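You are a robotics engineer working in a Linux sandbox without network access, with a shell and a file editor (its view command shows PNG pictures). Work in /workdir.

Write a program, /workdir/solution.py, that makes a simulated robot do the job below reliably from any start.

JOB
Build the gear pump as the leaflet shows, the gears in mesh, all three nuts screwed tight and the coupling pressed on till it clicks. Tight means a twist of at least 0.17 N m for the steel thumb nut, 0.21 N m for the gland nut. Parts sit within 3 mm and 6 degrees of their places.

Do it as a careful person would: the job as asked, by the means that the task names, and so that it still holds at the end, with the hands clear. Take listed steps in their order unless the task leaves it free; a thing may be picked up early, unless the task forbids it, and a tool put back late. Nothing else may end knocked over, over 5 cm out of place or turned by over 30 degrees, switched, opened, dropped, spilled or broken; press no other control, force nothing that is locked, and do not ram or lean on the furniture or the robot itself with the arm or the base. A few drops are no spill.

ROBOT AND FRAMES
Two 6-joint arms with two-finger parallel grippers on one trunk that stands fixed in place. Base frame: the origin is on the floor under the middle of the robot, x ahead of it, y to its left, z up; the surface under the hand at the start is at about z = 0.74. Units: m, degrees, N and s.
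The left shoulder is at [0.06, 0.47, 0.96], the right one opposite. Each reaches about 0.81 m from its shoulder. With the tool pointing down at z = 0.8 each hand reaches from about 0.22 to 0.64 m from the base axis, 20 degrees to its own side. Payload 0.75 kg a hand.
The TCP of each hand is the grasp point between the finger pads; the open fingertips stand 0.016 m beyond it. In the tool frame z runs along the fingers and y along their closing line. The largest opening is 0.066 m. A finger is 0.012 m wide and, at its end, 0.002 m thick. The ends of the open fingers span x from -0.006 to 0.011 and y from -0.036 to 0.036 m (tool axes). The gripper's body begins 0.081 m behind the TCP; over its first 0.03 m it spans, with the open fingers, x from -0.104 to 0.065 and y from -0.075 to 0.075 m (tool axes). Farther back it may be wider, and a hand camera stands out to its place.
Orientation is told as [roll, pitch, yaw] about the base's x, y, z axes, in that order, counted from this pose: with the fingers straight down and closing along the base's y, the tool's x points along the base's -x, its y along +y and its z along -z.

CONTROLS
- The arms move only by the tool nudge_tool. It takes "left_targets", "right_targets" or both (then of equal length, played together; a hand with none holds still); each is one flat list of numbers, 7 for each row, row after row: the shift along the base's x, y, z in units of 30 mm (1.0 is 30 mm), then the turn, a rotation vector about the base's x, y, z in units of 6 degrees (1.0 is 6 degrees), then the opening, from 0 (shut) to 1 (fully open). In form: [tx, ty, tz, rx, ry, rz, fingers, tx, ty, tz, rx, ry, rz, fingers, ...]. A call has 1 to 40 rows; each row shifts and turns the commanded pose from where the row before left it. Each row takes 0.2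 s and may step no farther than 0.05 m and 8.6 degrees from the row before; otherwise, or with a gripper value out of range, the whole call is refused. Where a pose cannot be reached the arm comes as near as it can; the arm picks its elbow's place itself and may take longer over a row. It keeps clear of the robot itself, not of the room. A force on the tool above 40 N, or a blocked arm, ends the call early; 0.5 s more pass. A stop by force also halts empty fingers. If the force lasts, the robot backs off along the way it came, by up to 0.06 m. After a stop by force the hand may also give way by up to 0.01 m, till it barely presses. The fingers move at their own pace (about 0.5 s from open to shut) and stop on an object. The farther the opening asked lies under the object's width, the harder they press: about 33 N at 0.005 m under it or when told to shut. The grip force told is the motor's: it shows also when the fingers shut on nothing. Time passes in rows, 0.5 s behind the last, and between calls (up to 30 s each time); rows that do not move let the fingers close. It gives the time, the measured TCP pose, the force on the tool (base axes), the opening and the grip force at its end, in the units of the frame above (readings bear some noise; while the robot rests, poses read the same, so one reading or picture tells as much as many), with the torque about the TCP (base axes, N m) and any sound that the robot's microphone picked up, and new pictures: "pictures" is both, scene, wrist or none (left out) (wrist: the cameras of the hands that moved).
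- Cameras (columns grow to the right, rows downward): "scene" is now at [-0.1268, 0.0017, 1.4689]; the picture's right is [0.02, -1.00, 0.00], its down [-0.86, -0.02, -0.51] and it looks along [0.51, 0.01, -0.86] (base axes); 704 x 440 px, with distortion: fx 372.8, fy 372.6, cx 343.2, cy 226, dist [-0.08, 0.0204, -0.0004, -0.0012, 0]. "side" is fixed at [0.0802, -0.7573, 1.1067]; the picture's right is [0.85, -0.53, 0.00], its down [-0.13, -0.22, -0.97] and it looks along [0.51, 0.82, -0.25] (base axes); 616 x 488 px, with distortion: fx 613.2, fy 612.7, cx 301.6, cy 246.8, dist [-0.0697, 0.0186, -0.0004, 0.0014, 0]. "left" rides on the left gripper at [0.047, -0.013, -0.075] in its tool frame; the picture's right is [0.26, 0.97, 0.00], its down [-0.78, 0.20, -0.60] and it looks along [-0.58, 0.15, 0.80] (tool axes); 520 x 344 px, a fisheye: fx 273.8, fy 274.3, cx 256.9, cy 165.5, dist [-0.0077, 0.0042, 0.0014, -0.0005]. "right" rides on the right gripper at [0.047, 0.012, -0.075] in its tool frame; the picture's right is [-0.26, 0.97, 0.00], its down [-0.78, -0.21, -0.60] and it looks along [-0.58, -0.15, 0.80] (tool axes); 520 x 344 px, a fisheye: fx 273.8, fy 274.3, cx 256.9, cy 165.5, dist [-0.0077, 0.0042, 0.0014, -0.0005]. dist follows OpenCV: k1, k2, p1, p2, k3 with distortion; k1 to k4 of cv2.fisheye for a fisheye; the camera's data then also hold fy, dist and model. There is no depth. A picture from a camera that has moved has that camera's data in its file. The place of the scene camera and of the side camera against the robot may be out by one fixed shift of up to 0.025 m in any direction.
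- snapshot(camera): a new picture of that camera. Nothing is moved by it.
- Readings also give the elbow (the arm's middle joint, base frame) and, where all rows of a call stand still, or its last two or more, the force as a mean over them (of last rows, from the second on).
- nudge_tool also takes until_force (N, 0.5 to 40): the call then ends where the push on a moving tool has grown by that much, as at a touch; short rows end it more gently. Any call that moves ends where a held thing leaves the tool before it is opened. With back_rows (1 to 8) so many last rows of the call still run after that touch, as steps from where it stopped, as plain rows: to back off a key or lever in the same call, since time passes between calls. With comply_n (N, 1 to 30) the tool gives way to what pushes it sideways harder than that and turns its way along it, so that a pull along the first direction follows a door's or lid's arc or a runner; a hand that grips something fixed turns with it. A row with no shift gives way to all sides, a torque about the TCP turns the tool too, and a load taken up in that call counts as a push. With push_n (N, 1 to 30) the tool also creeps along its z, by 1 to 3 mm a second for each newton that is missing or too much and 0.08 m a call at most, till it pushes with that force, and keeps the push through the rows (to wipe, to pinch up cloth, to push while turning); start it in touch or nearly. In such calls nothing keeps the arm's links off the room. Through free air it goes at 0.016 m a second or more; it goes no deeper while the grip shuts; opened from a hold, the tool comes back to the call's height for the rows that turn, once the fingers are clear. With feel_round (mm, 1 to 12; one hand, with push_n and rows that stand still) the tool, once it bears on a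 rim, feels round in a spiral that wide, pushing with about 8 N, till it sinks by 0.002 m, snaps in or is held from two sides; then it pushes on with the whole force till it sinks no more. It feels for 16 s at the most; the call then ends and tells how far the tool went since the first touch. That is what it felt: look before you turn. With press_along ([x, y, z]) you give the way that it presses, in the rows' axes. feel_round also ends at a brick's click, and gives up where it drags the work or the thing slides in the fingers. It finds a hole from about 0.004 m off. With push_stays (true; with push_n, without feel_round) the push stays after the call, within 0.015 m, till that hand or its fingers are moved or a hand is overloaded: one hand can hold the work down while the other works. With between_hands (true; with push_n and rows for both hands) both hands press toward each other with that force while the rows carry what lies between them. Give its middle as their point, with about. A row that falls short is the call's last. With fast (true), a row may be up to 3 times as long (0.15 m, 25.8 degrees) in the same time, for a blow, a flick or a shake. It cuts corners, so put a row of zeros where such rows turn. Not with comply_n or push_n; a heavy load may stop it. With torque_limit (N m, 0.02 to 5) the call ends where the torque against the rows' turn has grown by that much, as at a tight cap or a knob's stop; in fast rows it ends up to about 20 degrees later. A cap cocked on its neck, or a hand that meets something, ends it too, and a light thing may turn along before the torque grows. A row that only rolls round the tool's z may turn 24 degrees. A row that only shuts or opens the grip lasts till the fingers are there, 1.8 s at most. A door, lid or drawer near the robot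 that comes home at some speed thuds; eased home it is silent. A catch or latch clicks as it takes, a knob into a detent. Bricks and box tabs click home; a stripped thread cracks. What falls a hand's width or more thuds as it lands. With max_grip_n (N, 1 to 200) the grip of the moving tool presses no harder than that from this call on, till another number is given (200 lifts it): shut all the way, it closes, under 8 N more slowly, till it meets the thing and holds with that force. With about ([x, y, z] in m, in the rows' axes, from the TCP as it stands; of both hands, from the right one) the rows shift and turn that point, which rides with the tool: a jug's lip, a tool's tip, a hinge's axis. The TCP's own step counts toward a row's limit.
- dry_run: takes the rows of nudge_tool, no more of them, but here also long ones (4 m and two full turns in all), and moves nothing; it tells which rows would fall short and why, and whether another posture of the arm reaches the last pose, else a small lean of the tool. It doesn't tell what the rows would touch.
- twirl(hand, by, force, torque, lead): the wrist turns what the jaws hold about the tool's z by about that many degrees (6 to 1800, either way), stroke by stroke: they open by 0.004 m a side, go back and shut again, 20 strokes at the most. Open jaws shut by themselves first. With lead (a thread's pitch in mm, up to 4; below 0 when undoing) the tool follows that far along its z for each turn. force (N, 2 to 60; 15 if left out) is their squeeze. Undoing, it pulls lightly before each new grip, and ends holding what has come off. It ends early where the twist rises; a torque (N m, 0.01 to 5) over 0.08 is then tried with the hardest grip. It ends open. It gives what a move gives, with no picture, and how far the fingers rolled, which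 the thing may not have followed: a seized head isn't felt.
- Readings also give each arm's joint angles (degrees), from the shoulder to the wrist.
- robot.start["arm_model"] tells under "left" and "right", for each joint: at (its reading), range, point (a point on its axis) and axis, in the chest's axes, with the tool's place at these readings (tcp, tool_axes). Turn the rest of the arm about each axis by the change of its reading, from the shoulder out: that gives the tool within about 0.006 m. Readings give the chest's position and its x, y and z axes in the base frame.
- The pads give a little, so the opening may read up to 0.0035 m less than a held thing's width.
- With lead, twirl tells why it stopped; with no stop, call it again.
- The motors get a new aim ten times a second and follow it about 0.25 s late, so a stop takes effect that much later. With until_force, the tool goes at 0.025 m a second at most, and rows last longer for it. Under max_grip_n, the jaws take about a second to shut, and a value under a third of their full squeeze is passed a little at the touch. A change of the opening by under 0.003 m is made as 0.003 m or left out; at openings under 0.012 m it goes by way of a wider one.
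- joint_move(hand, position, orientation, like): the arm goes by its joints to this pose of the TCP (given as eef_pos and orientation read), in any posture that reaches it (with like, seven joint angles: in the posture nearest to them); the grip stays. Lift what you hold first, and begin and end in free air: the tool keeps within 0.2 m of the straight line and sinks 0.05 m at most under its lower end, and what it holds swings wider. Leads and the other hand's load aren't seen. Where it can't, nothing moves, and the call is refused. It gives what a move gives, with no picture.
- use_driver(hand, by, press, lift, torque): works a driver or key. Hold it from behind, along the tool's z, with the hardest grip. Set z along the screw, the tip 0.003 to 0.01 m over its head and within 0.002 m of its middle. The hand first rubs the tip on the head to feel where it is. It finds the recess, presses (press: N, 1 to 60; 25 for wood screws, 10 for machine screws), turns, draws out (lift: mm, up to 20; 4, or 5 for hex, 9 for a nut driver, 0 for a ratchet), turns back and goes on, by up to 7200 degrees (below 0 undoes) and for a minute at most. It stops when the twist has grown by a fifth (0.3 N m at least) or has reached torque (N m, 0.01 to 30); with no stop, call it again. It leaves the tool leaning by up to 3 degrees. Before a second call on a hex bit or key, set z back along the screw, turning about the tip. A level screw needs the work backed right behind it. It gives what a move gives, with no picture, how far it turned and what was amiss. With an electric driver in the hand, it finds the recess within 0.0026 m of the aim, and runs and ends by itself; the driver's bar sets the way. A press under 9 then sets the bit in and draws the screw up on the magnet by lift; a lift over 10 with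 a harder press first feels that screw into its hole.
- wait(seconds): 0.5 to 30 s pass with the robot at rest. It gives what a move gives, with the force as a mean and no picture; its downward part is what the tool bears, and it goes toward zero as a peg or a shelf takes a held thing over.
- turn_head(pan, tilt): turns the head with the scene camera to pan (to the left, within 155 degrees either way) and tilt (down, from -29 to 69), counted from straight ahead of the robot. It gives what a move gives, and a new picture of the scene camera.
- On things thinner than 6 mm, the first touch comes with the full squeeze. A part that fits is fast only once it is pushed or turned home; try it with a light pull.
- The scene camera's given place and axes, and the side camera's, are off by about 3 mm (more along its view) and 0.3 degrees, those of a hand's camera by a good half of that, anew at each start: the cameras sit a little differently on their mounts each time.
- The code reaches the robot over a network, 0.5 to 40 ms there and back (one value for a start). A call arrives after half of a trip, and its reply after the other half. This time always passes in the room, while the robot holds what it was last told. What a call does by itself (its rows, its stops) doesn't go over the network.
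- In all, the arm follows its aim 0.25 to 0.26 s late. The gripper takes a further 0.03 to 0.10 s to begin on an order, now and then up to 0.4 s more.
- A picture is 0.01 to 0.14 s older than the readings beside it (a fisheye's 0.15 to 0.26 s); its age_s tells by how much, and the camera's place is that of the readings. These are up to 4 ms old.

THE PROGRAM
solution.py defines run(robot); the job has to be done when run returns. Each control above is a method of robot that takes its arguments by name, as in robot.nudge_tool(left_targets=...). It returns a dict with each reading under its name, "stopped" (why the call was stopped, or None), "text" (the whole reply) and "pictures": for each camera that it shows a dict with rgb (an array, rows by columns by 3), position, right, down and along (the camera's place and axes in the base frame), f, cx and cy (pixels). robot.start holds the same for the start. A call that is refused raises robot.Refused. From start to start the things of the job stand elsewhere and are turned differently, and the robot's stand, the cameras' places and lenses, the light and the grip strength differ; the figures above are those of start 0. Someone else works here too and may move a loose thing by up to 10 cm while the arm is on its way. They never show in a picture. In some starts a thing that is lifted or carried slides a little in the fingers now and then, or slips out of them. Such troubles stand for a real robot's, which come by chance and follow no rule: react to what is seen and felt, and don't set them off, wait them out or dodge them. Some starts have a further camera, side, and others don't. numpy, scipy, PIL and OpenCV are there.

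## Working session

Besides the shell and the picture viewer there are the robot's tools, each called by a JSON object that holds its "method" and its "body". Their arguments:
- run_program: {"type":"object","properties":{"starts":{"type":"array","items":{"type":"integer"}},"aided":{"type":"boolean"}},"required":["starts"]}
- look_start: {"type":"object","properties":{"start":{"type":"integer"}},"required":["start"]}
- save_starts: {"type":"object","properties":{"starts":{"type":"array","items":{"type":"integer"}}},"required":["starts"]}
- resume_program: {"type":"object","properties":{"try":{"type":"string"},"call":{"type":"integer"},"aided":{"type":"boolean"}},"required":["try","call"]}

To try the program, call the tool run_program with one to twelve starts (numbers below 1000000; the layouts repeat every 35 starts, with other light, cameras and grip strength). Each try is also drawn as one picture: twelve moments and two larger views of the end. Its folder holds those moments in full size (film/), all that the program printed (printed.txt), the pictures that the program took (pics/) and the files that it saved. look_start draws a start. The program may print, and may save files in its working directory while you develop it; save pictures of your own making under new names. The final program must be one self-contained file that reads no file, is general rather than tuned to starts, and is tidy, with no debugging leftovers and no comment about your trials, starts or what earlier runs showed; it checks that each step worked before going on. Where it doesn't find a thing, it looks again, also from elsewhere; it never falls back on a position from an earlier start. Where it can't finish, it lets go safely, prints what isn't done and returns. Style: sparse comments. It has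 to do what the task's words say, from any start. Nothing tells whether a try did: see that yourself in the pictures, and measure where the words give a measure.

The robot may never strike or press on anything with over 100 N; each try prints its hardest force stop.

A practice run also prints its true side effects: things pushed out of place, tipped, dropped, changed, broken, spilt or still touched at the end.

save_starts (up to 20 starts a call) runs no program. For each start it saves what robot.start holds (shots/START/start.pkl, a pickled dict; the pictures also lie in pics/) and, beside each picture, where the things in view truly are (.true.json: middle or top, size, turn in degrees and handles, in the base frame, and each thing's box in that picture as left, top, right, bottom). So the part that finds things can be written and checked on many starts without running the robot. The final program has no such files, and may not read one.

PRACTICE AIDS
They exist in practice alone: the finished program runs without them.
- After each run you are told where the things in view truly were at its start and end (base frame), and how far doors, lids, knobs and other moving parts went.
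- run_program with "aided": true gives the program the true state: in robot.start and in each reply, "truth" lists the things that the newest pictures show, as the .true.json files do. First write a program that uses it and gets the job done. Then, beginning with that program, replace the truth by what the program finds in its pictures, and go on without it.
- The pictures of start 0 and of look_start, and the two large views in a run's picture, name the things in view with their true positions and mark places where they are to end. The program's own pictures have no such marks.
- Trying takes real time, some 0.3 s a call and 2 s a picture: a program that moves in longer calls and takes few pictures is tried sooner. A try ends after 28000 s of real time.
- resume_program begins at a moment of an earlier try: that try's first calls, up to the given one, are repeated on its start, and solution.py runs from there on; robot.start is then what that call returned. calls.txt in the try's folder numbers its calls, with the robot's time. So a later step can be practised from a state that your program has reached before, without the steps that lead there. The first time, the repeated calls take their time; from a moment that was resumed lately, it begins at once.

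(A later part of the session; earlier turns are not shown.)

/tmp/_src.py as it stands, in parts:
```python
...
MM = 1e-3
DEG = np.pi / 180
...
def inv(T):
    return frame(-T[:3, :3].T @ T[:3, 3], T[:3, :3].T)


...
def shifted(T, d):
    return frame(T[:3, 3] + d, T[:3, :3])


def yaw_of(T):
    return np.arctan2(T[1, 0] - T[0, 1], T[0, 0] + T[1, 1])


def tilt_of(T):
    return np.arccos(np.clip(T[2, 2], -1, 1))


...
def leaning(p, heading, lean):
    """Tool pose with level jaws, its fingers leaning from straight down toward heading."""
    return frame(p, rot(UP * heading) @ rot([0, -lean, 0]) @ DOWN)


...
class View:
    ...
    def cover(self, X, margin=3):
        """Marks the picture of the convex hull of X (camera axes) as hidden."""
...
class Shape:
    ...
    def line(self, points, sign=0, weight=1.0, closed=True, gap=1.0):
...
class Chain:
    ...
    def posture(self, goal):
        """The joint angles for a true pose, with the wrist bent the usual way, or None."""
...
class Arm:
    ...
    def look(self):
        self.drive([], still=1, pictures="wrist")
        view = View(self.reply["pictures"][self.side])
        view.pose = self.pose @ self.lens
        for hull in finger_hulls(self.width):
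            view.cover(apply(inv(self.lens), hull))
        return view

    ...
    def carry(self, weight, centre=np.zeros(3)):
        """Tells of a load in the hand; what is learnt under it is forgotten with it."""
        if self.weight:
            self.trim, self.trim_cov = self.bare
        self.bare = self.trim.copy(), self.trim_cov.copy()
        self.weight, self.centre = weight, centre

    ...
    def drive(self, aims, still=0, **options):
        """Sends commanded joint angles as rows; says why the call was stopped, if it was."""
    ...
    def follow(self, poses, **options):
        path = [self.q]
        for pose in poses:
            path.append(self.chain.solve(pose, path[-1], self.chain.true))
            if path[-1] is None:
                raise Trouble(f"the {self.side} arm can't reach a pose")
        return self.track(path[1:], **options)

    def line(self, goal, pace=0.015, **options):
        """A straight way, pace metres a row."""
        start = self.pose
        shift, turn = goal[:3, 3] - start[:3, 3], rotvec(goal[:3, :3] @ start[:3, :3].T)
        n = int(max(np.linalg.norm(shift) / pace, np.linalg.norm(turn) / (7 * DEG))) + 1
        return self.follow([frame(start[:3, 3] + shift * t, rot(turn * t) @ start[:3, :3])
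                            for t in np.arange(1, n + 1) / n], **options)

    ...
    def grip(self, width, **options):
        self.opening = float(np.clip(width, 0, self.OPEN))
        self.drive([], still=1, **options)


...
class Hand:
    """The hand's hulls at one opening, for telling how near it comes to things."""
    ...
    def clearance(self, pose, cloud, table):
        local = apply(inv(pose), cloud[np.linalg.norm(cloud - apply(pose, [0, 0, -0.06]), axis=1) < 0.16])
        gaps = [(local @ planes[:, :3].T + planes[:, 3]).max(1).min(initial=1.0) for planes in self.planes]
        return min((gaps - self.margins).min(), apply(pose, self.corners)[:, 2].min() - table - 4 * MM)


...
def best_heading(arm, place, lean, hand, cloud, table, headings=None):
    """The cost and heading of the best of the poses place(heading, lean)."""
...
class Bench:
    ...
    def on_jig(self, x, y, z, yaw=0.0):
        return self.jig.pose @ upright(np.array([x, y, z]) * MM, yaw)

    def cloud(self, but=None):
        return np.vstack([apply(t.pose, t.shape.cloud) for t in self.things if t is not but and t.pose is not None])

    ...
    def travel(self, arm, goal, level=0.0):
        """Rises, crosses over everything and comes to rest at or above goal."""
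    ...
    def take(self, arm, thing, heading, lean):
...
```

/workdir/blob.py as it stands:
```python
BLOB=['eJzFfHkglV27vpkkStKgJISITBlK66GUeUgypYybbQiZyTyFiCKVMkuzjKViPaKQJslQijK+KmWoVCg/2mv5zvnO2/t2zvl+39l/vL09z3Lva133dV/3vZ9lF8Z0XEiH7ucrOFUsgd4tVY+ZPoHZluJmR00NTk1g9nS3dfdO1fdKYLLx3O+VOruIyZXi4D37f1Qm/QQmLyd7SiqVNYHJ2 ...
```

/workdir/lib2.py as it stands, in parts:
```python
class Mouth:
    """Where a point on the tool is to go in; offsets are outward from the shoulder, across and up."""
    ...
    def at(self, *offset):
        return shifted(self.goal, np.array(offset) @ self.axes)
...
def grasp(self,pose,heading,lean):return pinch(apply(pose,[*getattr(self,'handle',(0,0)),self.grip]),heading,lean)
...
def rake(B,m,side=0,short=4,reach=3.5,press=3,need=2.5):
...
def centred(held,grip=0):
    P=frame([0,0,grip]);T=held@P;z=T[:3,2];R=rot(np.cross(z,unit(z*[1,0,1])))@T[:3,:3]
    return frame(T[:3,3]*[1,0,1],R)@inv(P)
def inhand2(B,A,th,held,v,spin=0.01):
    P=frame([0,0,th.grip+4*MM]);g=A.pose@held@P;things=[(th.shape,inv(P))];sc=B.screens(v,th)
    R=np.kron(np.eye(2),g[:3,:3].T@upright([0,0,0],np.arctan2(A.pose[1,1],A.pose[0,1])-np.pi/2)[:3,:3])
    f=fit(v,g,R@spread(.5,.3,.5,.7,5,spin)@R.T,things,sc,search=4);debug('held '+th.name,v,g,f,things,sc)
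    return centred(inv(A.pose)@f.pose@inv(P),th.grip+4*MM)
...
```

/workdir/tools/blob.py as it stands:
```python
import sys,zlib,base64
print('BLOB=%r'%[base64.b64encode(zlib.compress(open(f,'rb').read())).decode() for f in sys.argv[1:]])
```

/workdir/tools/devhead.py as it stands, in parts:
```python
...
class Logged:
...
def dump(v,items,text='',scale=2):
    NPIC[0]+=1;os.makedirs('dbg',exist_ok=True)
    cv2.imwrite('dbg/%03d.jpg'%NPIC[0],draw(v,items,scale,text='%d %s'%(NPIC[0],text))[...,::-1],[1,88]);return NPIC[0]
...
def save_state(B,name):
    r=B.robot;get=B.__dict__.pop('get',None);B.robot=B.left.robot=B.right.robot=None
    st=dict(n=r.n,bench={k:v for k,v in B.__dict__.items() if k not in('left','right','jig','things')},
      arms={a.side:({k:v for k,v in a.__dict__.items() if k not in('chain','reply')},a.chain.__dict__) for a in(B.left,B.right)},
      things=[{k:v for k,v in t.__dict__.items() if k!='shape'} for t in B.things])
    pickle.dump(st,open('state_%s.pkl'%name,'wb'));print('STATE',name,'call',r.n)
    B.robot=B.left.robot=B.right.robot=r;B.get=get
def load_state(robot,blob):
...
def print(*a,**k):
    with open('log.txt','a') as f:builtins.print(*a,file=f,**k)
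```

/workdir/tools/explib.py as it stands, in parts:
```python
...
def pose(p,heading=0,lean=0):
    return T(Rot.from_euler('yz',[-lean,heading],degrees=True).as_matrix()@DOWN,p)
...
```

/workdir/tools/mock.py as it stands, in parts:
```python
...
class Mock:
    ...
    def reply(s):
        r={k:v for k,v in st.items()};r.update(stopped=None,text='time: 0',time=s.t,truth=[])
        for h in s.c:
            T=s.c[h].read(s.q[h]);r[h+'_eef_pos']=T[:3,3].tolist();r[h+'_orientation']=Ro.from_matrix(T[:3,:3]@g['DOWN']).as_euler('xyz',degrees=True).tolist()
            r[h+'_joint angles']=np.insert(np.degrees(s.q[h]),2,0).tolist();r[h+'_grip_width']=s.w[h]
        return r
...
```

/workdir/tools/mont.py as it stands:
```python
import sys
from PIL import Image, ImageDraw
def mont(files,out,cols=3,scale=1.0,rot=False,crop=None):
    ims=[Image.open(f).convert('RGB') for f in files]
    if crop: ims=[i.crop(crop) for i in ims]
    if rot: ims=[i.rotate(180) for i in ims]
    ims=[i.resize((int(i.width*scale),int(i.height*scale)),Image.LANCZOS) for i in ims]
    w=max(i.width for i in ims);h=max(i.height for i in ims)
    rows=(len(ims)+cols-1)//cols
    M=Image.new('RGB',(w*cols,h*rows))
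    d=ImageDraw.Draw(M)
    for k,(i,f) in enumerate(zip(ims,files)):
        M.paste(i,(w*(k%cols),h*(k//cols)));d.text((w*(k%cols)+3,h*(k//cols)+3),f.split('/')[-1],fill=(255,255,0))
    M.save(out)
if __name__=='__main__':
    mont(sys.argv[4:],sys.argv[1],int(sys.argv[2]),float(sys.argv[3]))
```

```bash
cd /workdir; cat runs/036_start0/log.txt; python3 tools/mont.py pics/m.png 2 0.6 runs/036_start0/dbg/01[1-4].jpg
```

```text
in 262 z 0.0 r 0.641 [ 16.7  55.   70.1  61.6  32.5 -84.4] [ 0.01 -3.9  -0.31 -0.1  -0.22  0.62] [ 19.7   5.7 -16.7]
in 263 z 5.9 r 0.623 [ 16.5  51.   77.5  66.9  30.8 -90.7] [-0.12 -3.12 -0.48  0.02 -0.02  0.26] [ 15.7   3.9 -13.5]
in 264 z 6.6 r 0.601 [ 16.1  47.8  84.1  71.9  30.1 -97. ] [-0.07 -2.82 -0.56  0.53 -0.33 -0.06] [ 13.3   3.4 -13.3]
in 265 z 4.9 r 0.583 [  15.7   45.4   89.7   77.4   29.4 -103.5] [-0.11 -3.13 -0.08  0.48 -0.27 -0.1 ] [ 12.9   4.  -13.2]
in 266 z 3.7 r 0.562 [  15.1   42.9   95.7   83.6   29.2 -111.1] [ 0.06 -3.08 -0.37 -0.44 -0.31  1.04] [ 11.3   2.9 -13.3]
lift 267 z 34.8 r 0.56 [  15.1   38.5   96.5   77.    30.  -103.9] [-0.06 -2.6  -0.69  0.46  0.13  0.02] [  7.3   2.8 -12.3]
lift 268 z 65.0 r 0.561 [ 15.1  34.8  96.2  71.2  31.3 -97.3] [-0.04 -2.97 -1.17 -0.33  0.05  0.86] [  1.3   0.3 -11.9]
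   fit pump cover [-0.27 -0.04  0.25  0.15  0.04  0.14] 0.76 323 pic 1
  over   #271 [ -7.6  -4.  158.8] [-0.1  0.1  0.4] [-16. -16.  -7.] [52.4 42.4] [-0.1 -0.3 -2.9 -0.5  0.3  0.5]
   fit cover [ 0.01 -0.   -0.09 -0.04 -0.04 -0.12] 0.7 294 pic 2
   fit jig [-0.38 -1.74  1.15 -0.16 -0.2   0.77] 0.57 30 pic 3
  high   #273 [ -3.   -6.4 126.6] [-0.4  0.1 -0.3] [-12. -10.  -3.] [54.4 44.7] [-0.  -0.8 -2.1 -0.1  0.   0.2]
   fit cover [ 0.05  0.01 -0.04 -0.01 -0.01 -0.01] 0.7 295 pic 4
   fit jig [ 0.13 -0.   -0.57 -0.45 -0.18 -0.  ] 0.69 24 pic 5
  high   #275 [ -1.8  -1.9 126.7] [ 0.8 -0.2 -0. ] [-12. -11.  -3.] [54.8 44.3] [ 0.2 -0.4 -2.5 -0.5 -0.1  0.3]
STATE hover call 275
[[-0.4711987521753823, -0.5250808076672635, -0.7087043681027304, 0.024472792692526335], [-0.7378663284785656, 0.674880949707994, -0.009433187096766459, -0.00825863121496695], [0.4832442625069971, 0.5184841840796499, -0.7054425090773333, 0.018047838138940897], [0.0, 0.0, 0.0, 1.0]]
   up     #276 [-2.3 -1.2  3.7] [-0.  -0.1  0.1] -2.0
   land   #277 [ 1.9 -1.5  0.6] [ 1.2 -1.2 -0.1] 2.0
     aim [0. 0.] [0. 0.] TRUE [0. 0.] tilt 1 foot -82
   up     #278 [0.4 0.2 7.9] [ 0.2 -0.5 -0.2] -11.0
   land   #279 [ 0.6 -0.1 -4.8] [ 0.7 -0.7 -0.2] -0.0
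   TRUE pump cover [  0.   1. 119.] yaw -90.0 tilt 1 z [105. 132.]
   TRUE drive gear [ 0. 13. 71.] yaw -157.0 tilt 0 z [ 30. 112.]
   fit cover [-0.03  0.    0.01 -0.09 -0.03 -0.11] 0.7 296 pic 6
   fit jig [ 0.09 -0.37 -0.09  0.08  0.02  0.24] 0.54 45 pic 7
  z      #280 [  0.4   0.2 106.8] [ 0.5 -0.6 -0.4] [ 1.  1. -1.] [56.9 44.3] [-0.1 -0.9 -1.   0.3 -0.2 -0.5]
  z      #281 [  0.7   0.5 102.4] [ 0.4 -0.1  0.2] [-17. -15.  -3.] [57.8 43.1] [-0.  -0.9 -1.9 -0.5  0.   0.5]
  z      #282 [  2.7   2.2 101. ] [ 0.8 -0.7  0.1] [-15. -15.   0.] [58.2 43. ] [ 0.1 -0.7 -1.1 -0.5 -0.1  0.5]
   fit cover [-0.31 -0.25  0.2  -0.81  0.89 -0.15] 0.7 295 pic 8
   fit jig [ 0.1  -0.04  0.04 -0.01 -0.11 -0.27] 0.68 60 pic 9
   TRUE pump cover [  2.   1. 101.] yaw -90.0 tilt 1 z [ 88. 114.]
  z      #284 [ 1.9  0.8 89.2] [-0.5  0.8 -0.1] [-14. -13.  -2.] [59.2 42.9] [ 0.  -0.6 -2.3 -0.6  0.2  0.5]
  z      #285 [ 0.9  0.2 77.6] [-0.   0.3 -0.1] [ 23.  20. -11.] [59.2 45.6] [-0.  -3.9 -1.  -0.  -0.4 -0.2]
   fit cover [-0.16 -0.03  0.1  -0.05  0.09 -0.19] 0.7 291 pic 10
   fit jig [ 0.36  0.51 -0.13  0.03  0.37  0.22] 0.64 86 pic 11
   TRUE pump cover [ 1.  1. 88.] yaw -90.0 tilt 0 z [ 75. 100.]
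  z      #287 [ 0.8  0.4 76. ] [ 0.2  0.1 -0.4] [ 20.  20. -11.] [59.1 46.2] [-0.  -3.7 -0.9 -0.3 -0.4 -0.3]
  z      #288 [ 0.7  0.8 73.4] [ 0.4 -0.2 -0.2] [-3. -1. -1.] [59.2 46.8] [-0.1 -0.7 -1.3  0.2 -0.1 -0.5]
  z      #289 [ 1.2  1.1 72.9] [ 0.5 -0.3 -0.2] [-9. -9.  2.] [59.3 46.8] [-0.1 -0.3 -2.1  0.2  0.1 -0.4]
  z      #290 [ 0.6  0.7 62.1] [ 0.4 -0.1  0.3] [-14. -13.  -1.] [60.2 46.9] [ 0.1 -0.7 -2.3 -0.9  0.   1. ]
   fit cover [-0.45 -0.52 -0.02 -0.26  0.25 -0.35] 0.64 268 pic 12
   fit jig [ 0.14  0.22  0.47 -0.27  0.45 -0.31] 0.62 152 pic 13
   TRUE pump cover [ 1.  1. 70.] yaw -90.0 tilt 0 z [58. 82.]
  end    #292 [ 1.1  0.9 58.2] [-0.1 -0.  -0.2] [-17. -17.   1.] [60.9 46.2] [ 0.1 -0.9 -1.2 -0.3 -0.7  0.4]
   fit pump cover [ 0.1   0.08  0.33 -0.1   0.51 -0.15] 0.59 88 pic 14
seat [ 0.1   0.08  0.33 -0.1   0.51 -0.15]
   TRUE pump cover [ 1.  1. 70.] yaw -90.0 tilt 0 z [58. 82.]
STATE cover call 298
```

View /workdir/pics/m.png

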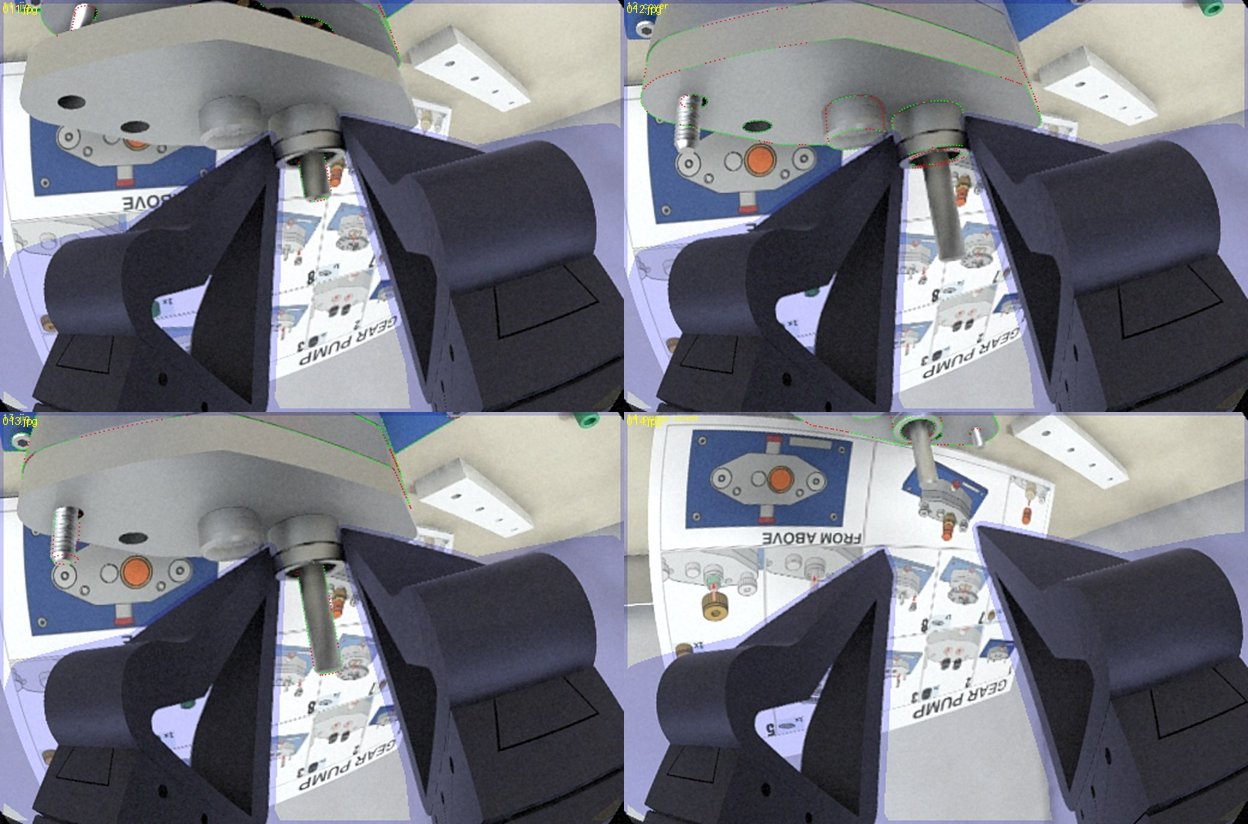

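```bash
cd /workdir
cat > exp23.py <<'E'
def heading_of(T):return np.arctan2(T[1,1],T[0,1])-np.pi/2
def nut_truth(robot,name,at):
    T=[t for t in robot.last.get('truth',[]) if name in t['name']]
    if not T:return 'unseen'
    t=min(T,key=lambda t:np.linalg.norm(np.array(t['centre'])-at));return t['centre'],t['yaw'],t['tilt'],t['foot_top_z']
def run(robot):
    robot=Logged(robot);B=load_state(robot,BLOB);L,R=B.left,B.right;QUIET[0]=0
    th=B.get('thumb')[0];A=L;th.grip=7*MM;lean=38*DEG;h1,h2=10*DEG,-80*DEG
    S=B.on_jig(0,54,80)
    for h in range(30,-110,-10):
        G=th.grasp(B.on_jig(0,54,70),h*DEG,lean);q=A.chain.posture(G);print(h,None if q is None else (q/DEG).round(0),round(Hand(.03).clearance(G,B.cloud(th),B.table)/MM,1))
    c,h=best_heading(A,lambda h,a:th.grasp(th.pose,h,a),lean,Hand(.04),B.cloud(th),B.table);print(c,h/DEG)
    held=centred(B.take(A,th,h,lean),th.grip);A.carry(.5,held[:3,3])
    A.line(shifted(A.pose,[0,0,.02]),.004);A.line(shifted(A.pose,[0,0,.03]),.015);th.pose=None
    held=inhand2(B,A,th,held,A.look())
    S=B.on_jig(0,54,80,yaw_of(leaning([0,0,0],h1,lean)@held))
    mouth=lambda:Mouth(A,S@inv(held),held[:3,3])
    B.travel(A,mouth().at(-3,0,45),B.table+.16);A.line(mouth().at(-3,0,22),.008);A.line(mouth().at(-3,0,10),.004);v=A.look();held=inhand2(B,A,th,held,v)
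    save_state(B,'hover');print(held.tolist())
    m=mouth();rake(B,m,short=2.5,reach=2.5,need=1.5);dump(A.look(),[]);m.say('in');print(nut_truth(robot,'thumb',S[:3,3]))
    def about(h,z):return B.on_jig(0,54,z,yaw_of(S)+h-h1)@inv(held)
    def say(tag):
        T=inv(B.on_jig(0,54,0))@A.pose@held
        print(f'  {tag:6s} #{robot.n} t{A.reply["time"]:.0f}',(T[:3,3]/MM).round(1),'h',round(heading_of(A.pose)/DEG,1),'tilt',round(tilt_of(T)/DEG,1),'F',A.force.round(0),'M',A.reply[A.side+'_moment'],round(A.width/MM,1),nut_truth(robot,'thumb',S[:3,3]))
    for k in range(5):
        z=(A.pose@held)[2,3]/MM-740
        for a,b in((0,1/3),(1/3,2/3),(2/3,1)):
            A.follow([about(h1+(h2-h1)*t,z-1.5) for t in np.linspace(a,b,6)[1:]],free=False,pictures='wrist');say('turn')
        z=(A.pose@held)[2,3]/MM-740
        A.grip(.03);dump(A.look(),[]);say('open')
        A.follow([about(h2+(h1-h2)*t,z) for t in np.linspace(0,1,14)[1:]]);say('back')
        A.grip(0);dump(A.look(),[]);say('shut')
    save_state(B,'nut')
E
python3 tools/blob.py runs/036_start0/state_cover.pkl > blob.py; ./mk.sh blob.py lib1.py lib2.py lib3.py exp23.py; python3 tools/mock.py 0; head -50 /tmp/mock/log.txt
```

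```text
30 [ 48.  73.  16. -37.  84.  78.] -1.4
20 [ 47.  61.  41. -38.  67.  77.] 3.3
10 [ 46.  55.  53. -38.  56.  72.] 7.0
0 [ 45.  51.  61. -37.  46.  64.] 7.4
-10 [ 43.  48.  67. -33.  38.  53.] 7.3
-20 [ 41.  46.  70. -25.  31.  37.] 7.1
-30 [ 38.  45.  72. -11.  26.  15.] 7.3
-40 [ 36.  45.  73.   7.  26. -12.] 7.3
-50 [ 33.  46.  71.  23.  29. -35.] 7.3
-60 [ 31.  47.  68.  32.  36. -53.] 7.3
-70 [ 29.  50.  63.  37.  44. -65.] 7.2
-80 [ 28.  54.  55.  38.  54. -73.] 7.3
-90 [ 27.  59.  45.  38.  64. -80.] 7.3
-100 [ 26.  68.  27.  38.  78. -83.] 7.2
0.2085509391682282 -86.81091503911425
   fit steel thumb nut [ 0.75  0.96 -0.03 -0.    0.   -0.02] 0.06 5 pic 1
   fit steel thumb nut [-0.2  -0.23  0.16  0.   -0.   -0.  ] 0.05 4 pic 2
   fit steel thumb nut [ 0.07 -0.06  0.26  0.    0.   -0.  ] 0.03 2 pic 3
  shut     #307 t13 [-0.36  0.09  0.1 ] [-0.04  0.01 -0.01] F [-0. -0. -0.] w 7.0 0.0
   fit held steel thumb nut [ 0.01  0.01 -0.    0.02  0.   -0.  ] 0.03 1 pic 4
   fit held steel thumb nut [ 0.01  0.01 -0.01  0.05 -0.   -0.  ] 0.03 1 pic 5
STATE hover call 315
[[0.03873159814123329, 0.7858861144179772, -0.6171570938346639, 0.012635747104863228], [0.9987877523796269, -0.04922423891176636, 1.7867009045733625e-16, -1.965370995030699e-18], [-0.030379088233002893, -0.6164089466162789, -0.7868399592862273, 0.021954164658708496], [0.0, 0.0, 0.0, 1.0]]
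   near   #316 [-3.7 -0.6  3.4] [ 0.1  0.  -0. ] -0.0
   land   #317 [-1.6 -0.7 -2.2] [-0.1 -0.1 -0.1] -0.0
   press  #318 [-2.  -0.5 -7.6] [0. 0. 0.] -0.0
   in     #319 [-2.  -0.5 -7.6] [0. 0. 0.] -0.0
unseen
  turn   #320 t32 [-0.9 -1.  72.4] h -20.1 tilt 0.1 F [-0. -0. -0.] M [-0.01, -0.01, -0.04] 7.0 unseen
  turn   #321 t33 [-0.5 -1.1 71.4] h -50.1 tilt 0.1 F [-0. -0. -0.] M [-0.01, -0.01, -0.04] 7.0 unseen
  turn   #322 t35 [-0.5 -1.1 71.5] h -80.1 tilt 0.1 F [-0. -0. -0.] M [-0.01, -0.01, -0.04] 7.0 unseen
  open   #324 t36 [-0.5 -1.1 71.5] h -80.1 tilt 0.1 F [-0. -0. -0.] M [-0.01, -0.01, -0.04] 30.0 unseen
  back   #325 t40 [ 0.4 -0.  72.1] h 10.0 tilt 0.1 F [-0. -0. -0.] M [-0.01, -0.01, -0.04] 30.0 unseen
  shut   #327 t41 [ 0.4 -0.  72.1] h 10.0 tilt 0.1 F [-0. -0. -0.] M [-0.01, -0.01, -0.04] 7.0 unseen
  turn   #328 t43 [-0.9 -1.  72. ] h -20.1 tilt 0.1 F [-0. -0. -0.] M [-0.01, -0.01, -0.04] 7.0 unseen
  turn   #329 t44 [-0.6 -1.1 71. ] h -50.1 tilt 0.1 F [-0. -0. -0.] M [-0.01, -0.01, -0.04] 7.0 unseen
  turn   #330 t46 [-0.6 -1.2 71.1] h -80.1 tilt 0.1 F [-0. -0. -0.] M [-0.01, -0.01, -0.04] 7.0 unseen
  open   #332 t47 [-0.6 -1.2 71.1] h -80.1 tilt 0.1 F [-0. -0. -0.] M [-0.01, -0.01, -0.04] 30.0 unseen
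  back   #333 t51 [ 0.3 -0.  71.6] h 10.0 tilt 0.1 F [-0. -0. -0.] M [-0.01, -0.01, -0.04] 30.0 unseen
  shut   #335 t52 [ 0.3 -0.  71.6] h 10.0 tilt 0.1 F [-0. -0. -0.] M [-0.01, -0.01, -0.04] 7.0 unseen
  turn   #336 t54 [-1.  -1.  71.4] h -20.1 tilt 0.1 F [-0. -0. -0.] M [-0.01, -0.01, -0.04] 7.0 unseen
  turn   #337 t55 [-0.6 -1.1 70.4] h -50.1 tilt 0.1 F [-0. -0. -0.] M [-0.01, -0.01, -0.04] 7.0 unseen
  turn   #338 t57 [-0.6 -1.2 70.5] h -80.1 tilt 0.1 F [-0. -0. -0.] M [-0.01, -0.01, -0.04] 7.0 unseen
  open   #340 t58 [-0.6 -1.2 70.5] h -80.1 tilt 0.1 F [-0. -0. -0.] M [-0.01, -0.01, -0.04] 30.0 unseen
  back   #341 t61 [ 0.2 -0.  70.8] h 10.0 tilt 0.1 F [-0. -0. -0.] M [-0.01, -0.01, -0.04] 30.0 unseen
  shut   #343 t63 [ 0.2 -0.  70.8] h 10.0 tilt 0.1 F [-0. -0. -0.] M [-0.01, -0.01, -0.04] 7.0 unseen
  turn   #344 t64 [-1.  -1.  70.5] h -20.1 tilt 0.1 F [-0. -0. -0.] M [-0.01, -0.01, -0.04] 7.0 unseen
  turn   #345 t66 [-0.7 -1.1 69.5] h -50.1 tilt 0.1 F [-0. -0. -0.] M [-0.01, -0.01, -0.04] 7.0 unseen
  turn   #346 t67 [-0.7 -1.2 69.6] h -80.1 tilt 0.1 F [-0. -0. -0.] M [-0.01, -0.01, -0.04] 7.0 unseen
  open   #348 t69 [-0.7 -1.2 69.6] h -80.1 tilt 0.1 F [-0. -0. -0.] M [-0.01, -0.01, -0.04] 30.0 unseen
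```

{"method": "resume_program", "body": {"try": "036_start0", "call": 298, "aided": true}}

```text
start 0: the program ran to its end; ended at 530 s after 61 calls; force stops 0; side effects: gp nut is still touched; picture: runs/037_start0/film.png
truly, at the start (base frame, m): dowel pin middle [0.585, 0.25, 0.76], turned -90.0 degrees; dowel pin middle [0.585, 0.202, 0.76], turned -90.0 degrees; carbon bush middle [0.416, 0.087, 0.747], turned -119.0 degrees; carbon bush middle [0.363, 0.126, 0.747], turned -54.0 degrees; gear case middle [0.494, -0.177, 0.748], turned -93.0 degrees; drive gear middle [0.585, 0.364, 0.785], turned -79.0 degrees; idler gear middle [0.585, 0.304, 0.766], turned -79.0 degrees; pump cover middle [0.658, -0.192, 0.752], turned -77.0 degrees; shaft seal middle [0.473, 0.183, 0.747], turned -88.0 degrees; steel thumb nut middle [0.388, -0.088, 0.75], turned -84.0 degrees; steel thumb nut middle [0.313, -0.071, 0.75], turned -68.0 degrees; gland nut middle [0.362, -0.218, 0.75], turned -69.0 degrees; shaft coupling middle [0.389, 0.285, 0.752], turned -64.0 degrees
truly, at the end (base frame, m): gear case middle [0.575, 0.031, 0.79], turned -90.0 degrees; drive gear middle [0.576, 0.043, 0.811], turned -156.0 degrees; idler gear middle [0.576, 0.018, 0.792], turned -149.0 degrees; pump cover middle [0.576, 0.031, 0.81], turned -90.0 degrees; shaft seal middle [0.473, 0.183, 0.747], turned -88.0 degrees; steel thumb nut middle [0.575, 0.084, 0.823], turned -67.0 degrees; steel thumb nut middle [0.313, -0.071, 0.75], turned -68.0 degrees; gland nut middle [0.362, -0.218, 0.75], turned -69.0 degrees; shaft coupling middle [0.389, 0.285, 0.752], turned -64.0 degrees; gear pump leaflet middle [0.759, 0.129, 0.873], turned -86.0 degrees
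```

```bash
cd /workdir; tail -n +15 runs/037_start0/log.txt; ls runs/037_start0/dbg; python3 tools/mont.py pics/m.png 3 0.6 runs/037_start0/dbg/00[3-8].jpg runs/037_start0/dbg/01[456].jpg
```

```text
0.2085509391682282 -86.81091503911425
   fit steel thumb nut [ 0.46  0.23  0.05 -0.05 -0.   -0.03] 0.81 69 pic 1
   fit steel thumb nut [-0.26  0.68 -0.13 -0.09 -0.03 -0.  ] 0.72 72 pic 2
   fit steel thumb nut [ 0.09 -0.01  0.01 -0.05  0.01 -0.02] 0.57 56 pic 3
  shut     #307 t446 [-1.26  1.72 -2.72] [ 0.8   0.6  -0.03] F [-7. 10.  4.] w 20.9 33.0
   fit held steel thumb nut [ 0.04 -0.15  0.15  0.16 -0.53  0.01] 0.55 43 pic 4
   fit held steel thumb nut [ 0.22 -0.   -0.07  0.53 -0.5   0.  ] 0.7 57 pic 5
STATE hover call 315
[[0.038572453534148496, 0.790012031617245, -0.6118767488051575, 0.009159544692614676], [0.9988101758078544, -0.04876712727509789, -9.511549431661065e-08, 1.0462704374827172e-09], [-0.02983954642802331, -0.6111487193779984, -0.7909531239407415, 0.020848684391687203], [0.0, 0.0, 0.0, 1.0]]
   near   #316 [-2.1  0.7  6.2] [-0.5  0.3  0.1] -0.0
   land   #317 [-1.3  1.3  0.2] [-0.1 -0.1 -0.3] 4.0
   rake   #318 [-0.6 -0.6 -5.1] [ 0.   0.1 -0.3] 2.0
   in     #319 [-0.1 -0.4 -5.6] [-0.1  0.1 -0.2] 2.0
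([0.575, 0.084, 0.824], 14.0, 0, [0.814, 0.834])
  turn   #320 t467 [-0.6 -0.2 74.1] h -19.9 tilt 0.5 F [ 8. -8. -3.] M [0.15, 0.01, 0.09] 20.6 ([0.575, 0.084, 0.824], -15.0, 0, [0.814, 0.834])
  turn   #321 t469 [ 0.6 -0.5 74.5] h -50.4 tilt 0.4 F [-13.   7.   4.] M [0.06, -0.25, 0.01] 20.6 ([0.575, 0.084, 0.824], -40.0, 0, [0.814, 0.834])
  turn   #322 t470 [-0.  -1.  74.1] h -80.2 tilt 0.1 F [-15.   7.   2.] M [0.03, -0.32, 0.11] 20.6 ([0.575, 0.084, 0.824], -69.0, 0, [0.814, 0.834])
  open   #324 t473 [-0.8 -0.9 74.1] h -80.6 tilt 0.2 F [-11.   5.   0.] M [-0.01, -0.2, 0.11] 30.4 ([0.575, 0.084, 0.824], -69.0, 0, [0.814, 0.834])
  back   #325 t476 [-0.2 -0.3 75.3] h 9.6 tilt 0.2 F [-12.  11.   2.] M [-0.14, 0.03, -0.07] 30.4 ([0.575, 0.084, 0.824], -69.0, 0, [0.814, 0.834])
  shut   #327 t478 [ 0.2  0.  75.1] h 10.0 tilt 0.2 F [-11.  12.   2.] M [-0.07, -0.14, -0.17] 20.6 ([0.575, 0.084, 0.824], -69.0, 0, [0.814, 0.834])
  turn   #328 t480 [ 0.2 -0.2 75.2] h -20.1 tilt 0.3 F [ 8. -8. -4.] M [0.25, 0.03, 0.08] 20.6 ([0.575, 0.084, 0.824], -98.0, 0, [0.814, 0.834])
  turn   #329 t482 [ 0.4 -0.5 75.1] h -50.6 tilt 0.5 F [-15.  10.   6.] M [0.1, -0.27, 0.03] 20.3 ([0.575, 0.084, 0.824], -127.0, 0, [0.814, 0.834])
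  turn   #330 t484 [ 0.  -0.9 75.1] h -80.2 tilt 0.3 F [-16.  10.   4.] M [0.08, -0.23, 0.07] 20.3 ([0.575, 0.084, 0.824], -156.0, 0, [0.813, 0.834])
  open   #332 t486 [ 0.2 -0.9 75.1] h -80.5 tilt 0.4 F [ 4. -2.  0.] M [0.08, 0.11, -0.12] 30.4 ([0.575, 0.084, 0.824], -156.0, 0, [0.814, 0.834])
  back   #333 t490 [-0.1 -1.1 75.3] h 9.7 tilt 0.2 F [-10.  12.   1.] M [-0.1, 0.03, -0.08] 30.4 ([0.575, 0.084, 0.824], -156.0, 0, [0.814, 0.834])
  shut   #335 t491 [ 0.3  0.1 75.3] h 9.9 tilt 0.3 F [-9.  8.  4.] M [-0.03, -0.03, -0.11] 20.3 ([0.575, 0.084, 0.823], -157.0, 0, [0.813, 0.834])
  turn   #336 t493 [-0.1 -0.2 75.1] h -19.7 tilt 0.6 F [ 7. -7. -2.] M [0.24, 0.05, 0.09] 20.3 ([0.575, 0.084, 0.823], 174.0, 0, [0.813, 0.833])
  turn   #337 t495 [ 0.3 -0.2 75.2] h -50.5 tilt 0.3 F [-13.   9.   4.] M [0.12, -0.34, 0.06] 20.3 ([0.575, 0.084, 0.823], 143.0, 0, [0.813, 0.833])
  turn   #338 t497 [ 0.  -0.3 75.2] h -80.6 tilt 0.3 F [-16.  10.   3.] M [-0.04, -0.25, 0.15] 20.3 ([0.575, 0.084, 0.823], 114.0, 0, [0.813, 0.833])
  open   #340 t499 [ 0.5 -0.4 75.2] h -80.7 tilt 0.2 F [ 3. -2.  0.] M [0.1, 0.15, -0.12] 30.4 ([0.575, 0.084, 0.823], 113.0, 0, [0.813, 0.833])
  back   #341 t503 [-0.2 -0.6 76.1] h 9.8 tilt 0.4 F [-11.  11.   2.] M [-0.15, 0.05, -0.04] 30.4 ([0.575, 0.084, 0.823], 113.0, 0, [0.813, 0.833])
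  shut   #343 t504 [ 0.4 -0.1 75.5] h 10.0 tilt 0.1 F [-8.  7.  2.] M [-0.3, 0.09, -0.08] 20.3 ([0.575, 0.084, 0.823], 113.0, 0, [0.813, 0.833])
  turn   #344 t506 [ 0.5 -0.4 75.6] h -20.0 tilt 0.3 F [ 8. -8. -3.] M [0.3, 0.15, 0.09] 20.3 ([0.575, 0.084, 0.823], 83.0, 0, [0.813, 0.833])
  turn   #345 t508 [ 0.7 -0.5 75.6] h -50.6 tilt 0.4 F [-15.   8.   5.] M [0.08, -0.33, 0.03] 20.3 ([0.575, 0.084, 0.823], 53.0, 0, [0.813, 0.833])
  turn   #346 t510 [-0.1 -0.8 75.6] h -80.6 tilt 0.1 F [-15.   8.   3.] M [0.12, -0.33, 0.06] 20.3 ([0.575, 0.084, 0.823], 24.0, 0, [0.813, 0.833])
  open   #348 t512 [ 0.3 -0.9 75.6] h -80.8 tilt 0.1 F [ 4. -2.  0.] M [0.06, 0.12, -0.14] 30.4 ([0.575, 0.084, 0.823], 23.0, 0, [0.813, 0.833])
  back   #349 t516 [ 0.5 -1.1 74.2] h 9.9 tilt 0.4 F [-10.  11.   2.] M [-0.18, 0.02, -0.03] 30.4 ([0.575, 0.084, 0.823], 23.0, 0, [0.813, 0.833])
  shut   #351 t517 [ 1.3 -0.1 74.5] h 10.2 tilt 0.1 F [-10.   9.   3.] M [-0.23, 0.1, -0.08] 20.6 ([0.575, 0.084, 0.823], 22.0, 0, [0.813, 0.833])
  turn   #352 t519 [ 0.7 -0.6 74.6] h -20.1 tilt 0.2 F [ 9. -8. -3.] M [0.26, 0.12, 0.08] 20.6 ([0.575, 0.084, 0.823], -8.0, 0, [0.813, 0.833])
  turn   #353 t521 [ 0.7 -1.  74.6] h -50.5 tilt 0.3 F [-13.   9.   4.] M [0.15, -0.28, 0.03] 20.3 ([0.575, 0.084, 0.823], -37.0, 0, [0.813, 0.833])
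  turn   #354 t522 [ 0.1 -1.3 74.5] h -80.6 tilt 0.3 F [-14.   7.   3.] M [0.19, -0.36, 0.05] 20.3 ([0.575, 0.084, 0.823], -67.0, 0, [0.813, 0.833])
  open   #356 t525 [ 0.4 -1.3 74.5] h -80.8 tilt 0.4 F [ 3. -2.  1.] M [0.09, 0.13, -0.1] 30.4 ([0.575, 0.084, 0.823], -67.0, 0, [0.813, 0.833])
  back   #357 t528 [ 1.1  0.7 74.8] h 9.9 tilt 0.4 F [-10.  11.   2.] M [-0.19, 0.04, -0.04] 30.4 ([0.575, 0.084, 0.823], -67.0, 0, [0.813, 0.833])
  shut   #359 t530 [ 1.4  0.1 75.2] h 10.1 tilt 0.2 F [-12.  12.   2.] M [-0.17, -0.21, -0.11] 20.6 ([0.575, 0.084, 0.823], -67.0, 0, [0.813, 0.833])
STATE nut call 359
001.jpg
002.jpg
003.jpg
004.jpg
005.jpg
006.jpg
007.jpg
008.jpg
009.jpg
010.jpg
011.jpg
012.jpg
013.jpg
014.jpg
015.jpg
016.jpg
```

View /workdir/pics/m.png

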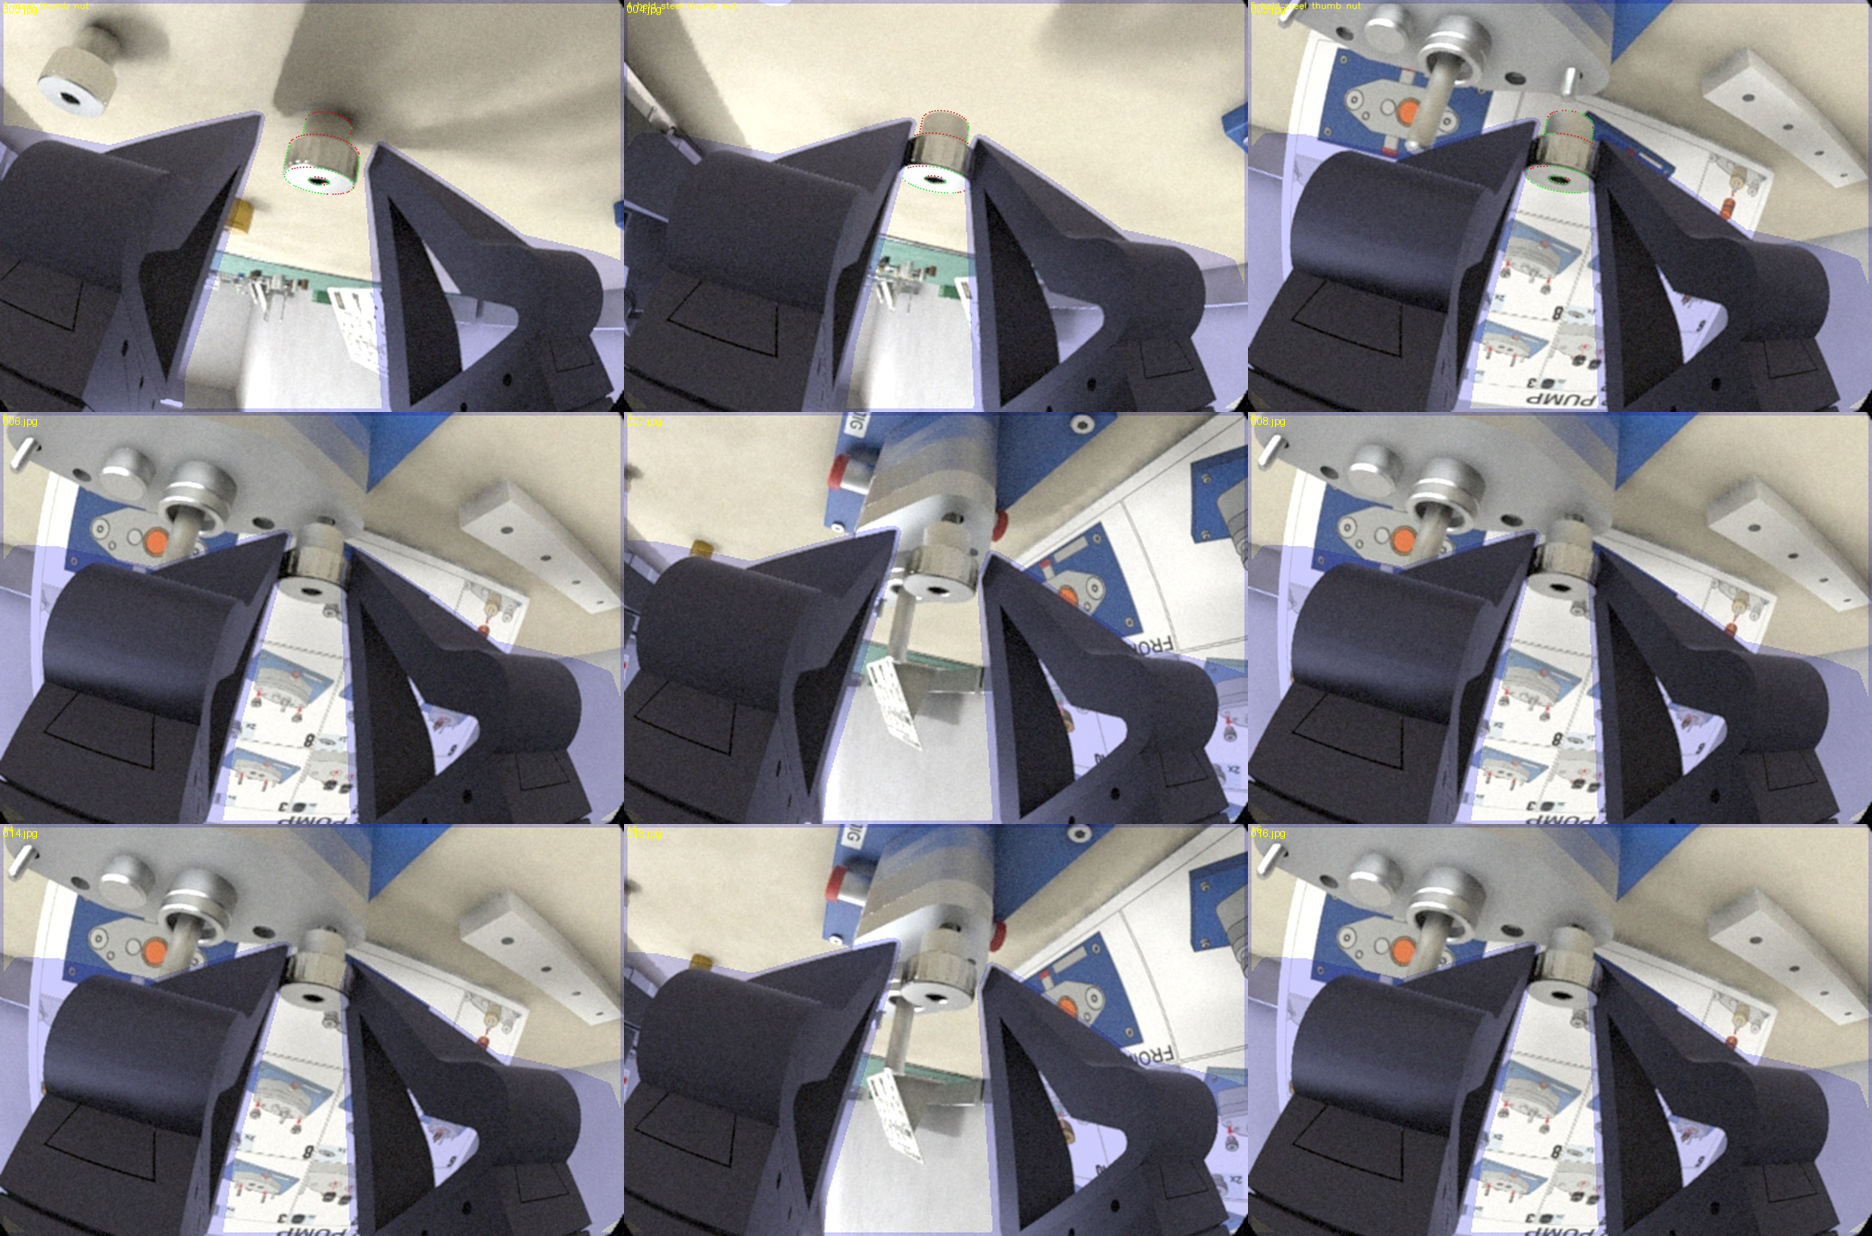

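```bash
cd /workdir
cat > exp24.py <<'E'
def heading_of(T):return np.arctan2(T[1,1],T[0,1])-np.pi/2
def nut_truth(robot,name,at):
    T=[t for t in robot.last.get('truth',[]) if name in t['name']]
    if not T:return 'unseen'
    t=min(T,key=lambda t:np.linalg.norm(np.array(t['centre'])-at));return t['yaw'],t['foot_top_z']
def run(robot):
    robot=Logged(robot);B=load_state(robot,BLOB);L,R=B.left,B.right;QUIET[0]=0
    th=B.get('thumb')[0];A=L;lean=38*DEG;h1,h2=10*DEG,-85*DEG;S=B.on_jig(0,54,80)
    def about(h,z):return th.grasp(B.on_jig(0,54,z),h,lean)
    def say(tag):
        print(f'  {tag:6s} #{robot.n} t{A.reply["time"]:.0f}',((A.pose[:3,3]-about(heading_of(A.pose),z)[:3,3])/MM).round(1),'h',round(heading_of(A.pose)/DEG,1),'F',A.force.round(0),'M',A.reply[A.side+'_moment'],round(A.width/MM,1),nut_truth(robot,'thumb',S[:3,3]))
    z=73
    def turn(limit,pace=8,far=None):
        h=heading_of(A.pose);e=h2 if far is None else max(h2,h-far*DEG)
        return A.follow([about(a,z) for a in np.linspace(h,e,int((h-e)/DEG/pace)+2)[1:]],free=False,pictures='wrist',**(dict(torque_limit=limit) if limit else {}))
    def back():
        A.grip(.03)
        h=heading_of(A.pose);A.follow([about(a,z) for a in np.linspace(h,h1,int((h1-h)/DEG/7.5)+2)[1:]]);A.grip(0)
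    for k in range(30):
        stop=turn(.2);say('turn')
        if stop:break
        z=max(68,z-.26);back()
    dump(A.look(),[]);say('rest');back();say('back');save_state(B,'snug')
    for limit in(.2,.25,.3,.4,.5,.7,None):
        turn(limit,2,30);say('lim %s'%limit);A.drive([],still=3);say('hold');back();A.look();say('back')
E
python3 tools/blob.py runs/037_start0/state_nut.pkl > blob.py; ./mk.sh blob.py lib1.py lib2.py lib3.py exp24.py; python3 tools/mock.py 0; tail -5 /tmp/mock/log.txt
```

```text
  hold   #515 t285 [-1.5 -1.   1.1] h -20.1 F [-0. -0. -0.] M [-0.01, -0.01, -0.04] 7.0 unseen
  back   #519 t288 [-0.1  0.1  0.1] h 10.0 F [-0. -0. -0.] M [-0.01, -0.01, -0.04] 7.0 unseen
  lim None #520 t292 [-1.5 -1.   1.1] h -20.2 F [-0. -0. -0.] M [-0.01, -0.01, -0.04] 7.0 unseen
  hold   #521 t293 [-1.5 -1.   1.1] h -20.2 F [-0. -0. -0.] M [-0.01, -0.01, -0.04] 7.0 unseen
  back   #525 t297 [-0.1  0.1  0. ] h 10.0 F [-0. -0. -0.] M [-0.01, -0.01, -0.04] 7.0 unseen
```

{"method": "resume_program", "body": {"try": "037_start0", "call": 359, "aided": true}}

```text
start 0: the program ran to its end; ended at 880 s after 166 calls; force stops 0; side effects: none; picture: runs/038_start0/film.png
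truly, at the start (base frame, m): dowel pin middle [0.585, 0.25, 0.76], turned -90.0 degrees; dowel pin middle [0.585, 0.202, 0.76], turned -90.0 degrees; carbon bush middle [0.416, 0.087, 0.747], turned -119.0 degrees; carbon bush middle [0.363, 0.126, 0.747], turned -54.0 degrees; gear case middle [0.494, -0.177, 0.748], turned -93.0 degrees; drive gear middle [0.585, 0.364, 0.785], turned -79.0 degrees; idler gear middle [0.585, 0.304, 0.766], turned -79.0 degrees; pump cover middle [0.658, -0.192, 0.752], turned -77.0 degrees; shaft seal middle [0.473, 0.183, 0.747], turned -88.0 degrees; steel thumb nut middle [0.388, -0.088, 0.75], turned -84.0 degrees; steel thumb nut middle [0.313, -0.071, 0.75], turned -68.0 degrees; gland nut middle [0.362, -0.218, 0.75], turned -69.0 degrees; shaft coupling middle [0.389, 0.285, 0.752], turned -64.0 degrees
truly, at the end (base frame, m): dowel pin middle [0.589, -0.006, 0.787], turned -146.0 degrees; gear case middle [0.575, 0.031, 0.79], turned -90.0 degrees; drive gear middle [0.576, 0.043, 0.811], turned -156.0 degrees; pump cover middle [0.576, 0.031, 0.81], turned -90.0 degrees; shaft seal middle [0.473, 0.183, 0.747], turned -88.0 degrees; steel thumb nut middle [0.575, 0.084, 0.818], turned -11.0 degrees; steel thumb nut middle [0.313, -0.071, 0.75], turned -68.0 degrees; gland nut middle [0.362, -0.218, 0.75], turned -69.0 degrees; shaft coupling middle [0.389, 0.285, 0.752], turned -64.0 degrees; gear pump leaflet middle [0.759, 0.129, 0.873], turned -86.0 degrees
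```

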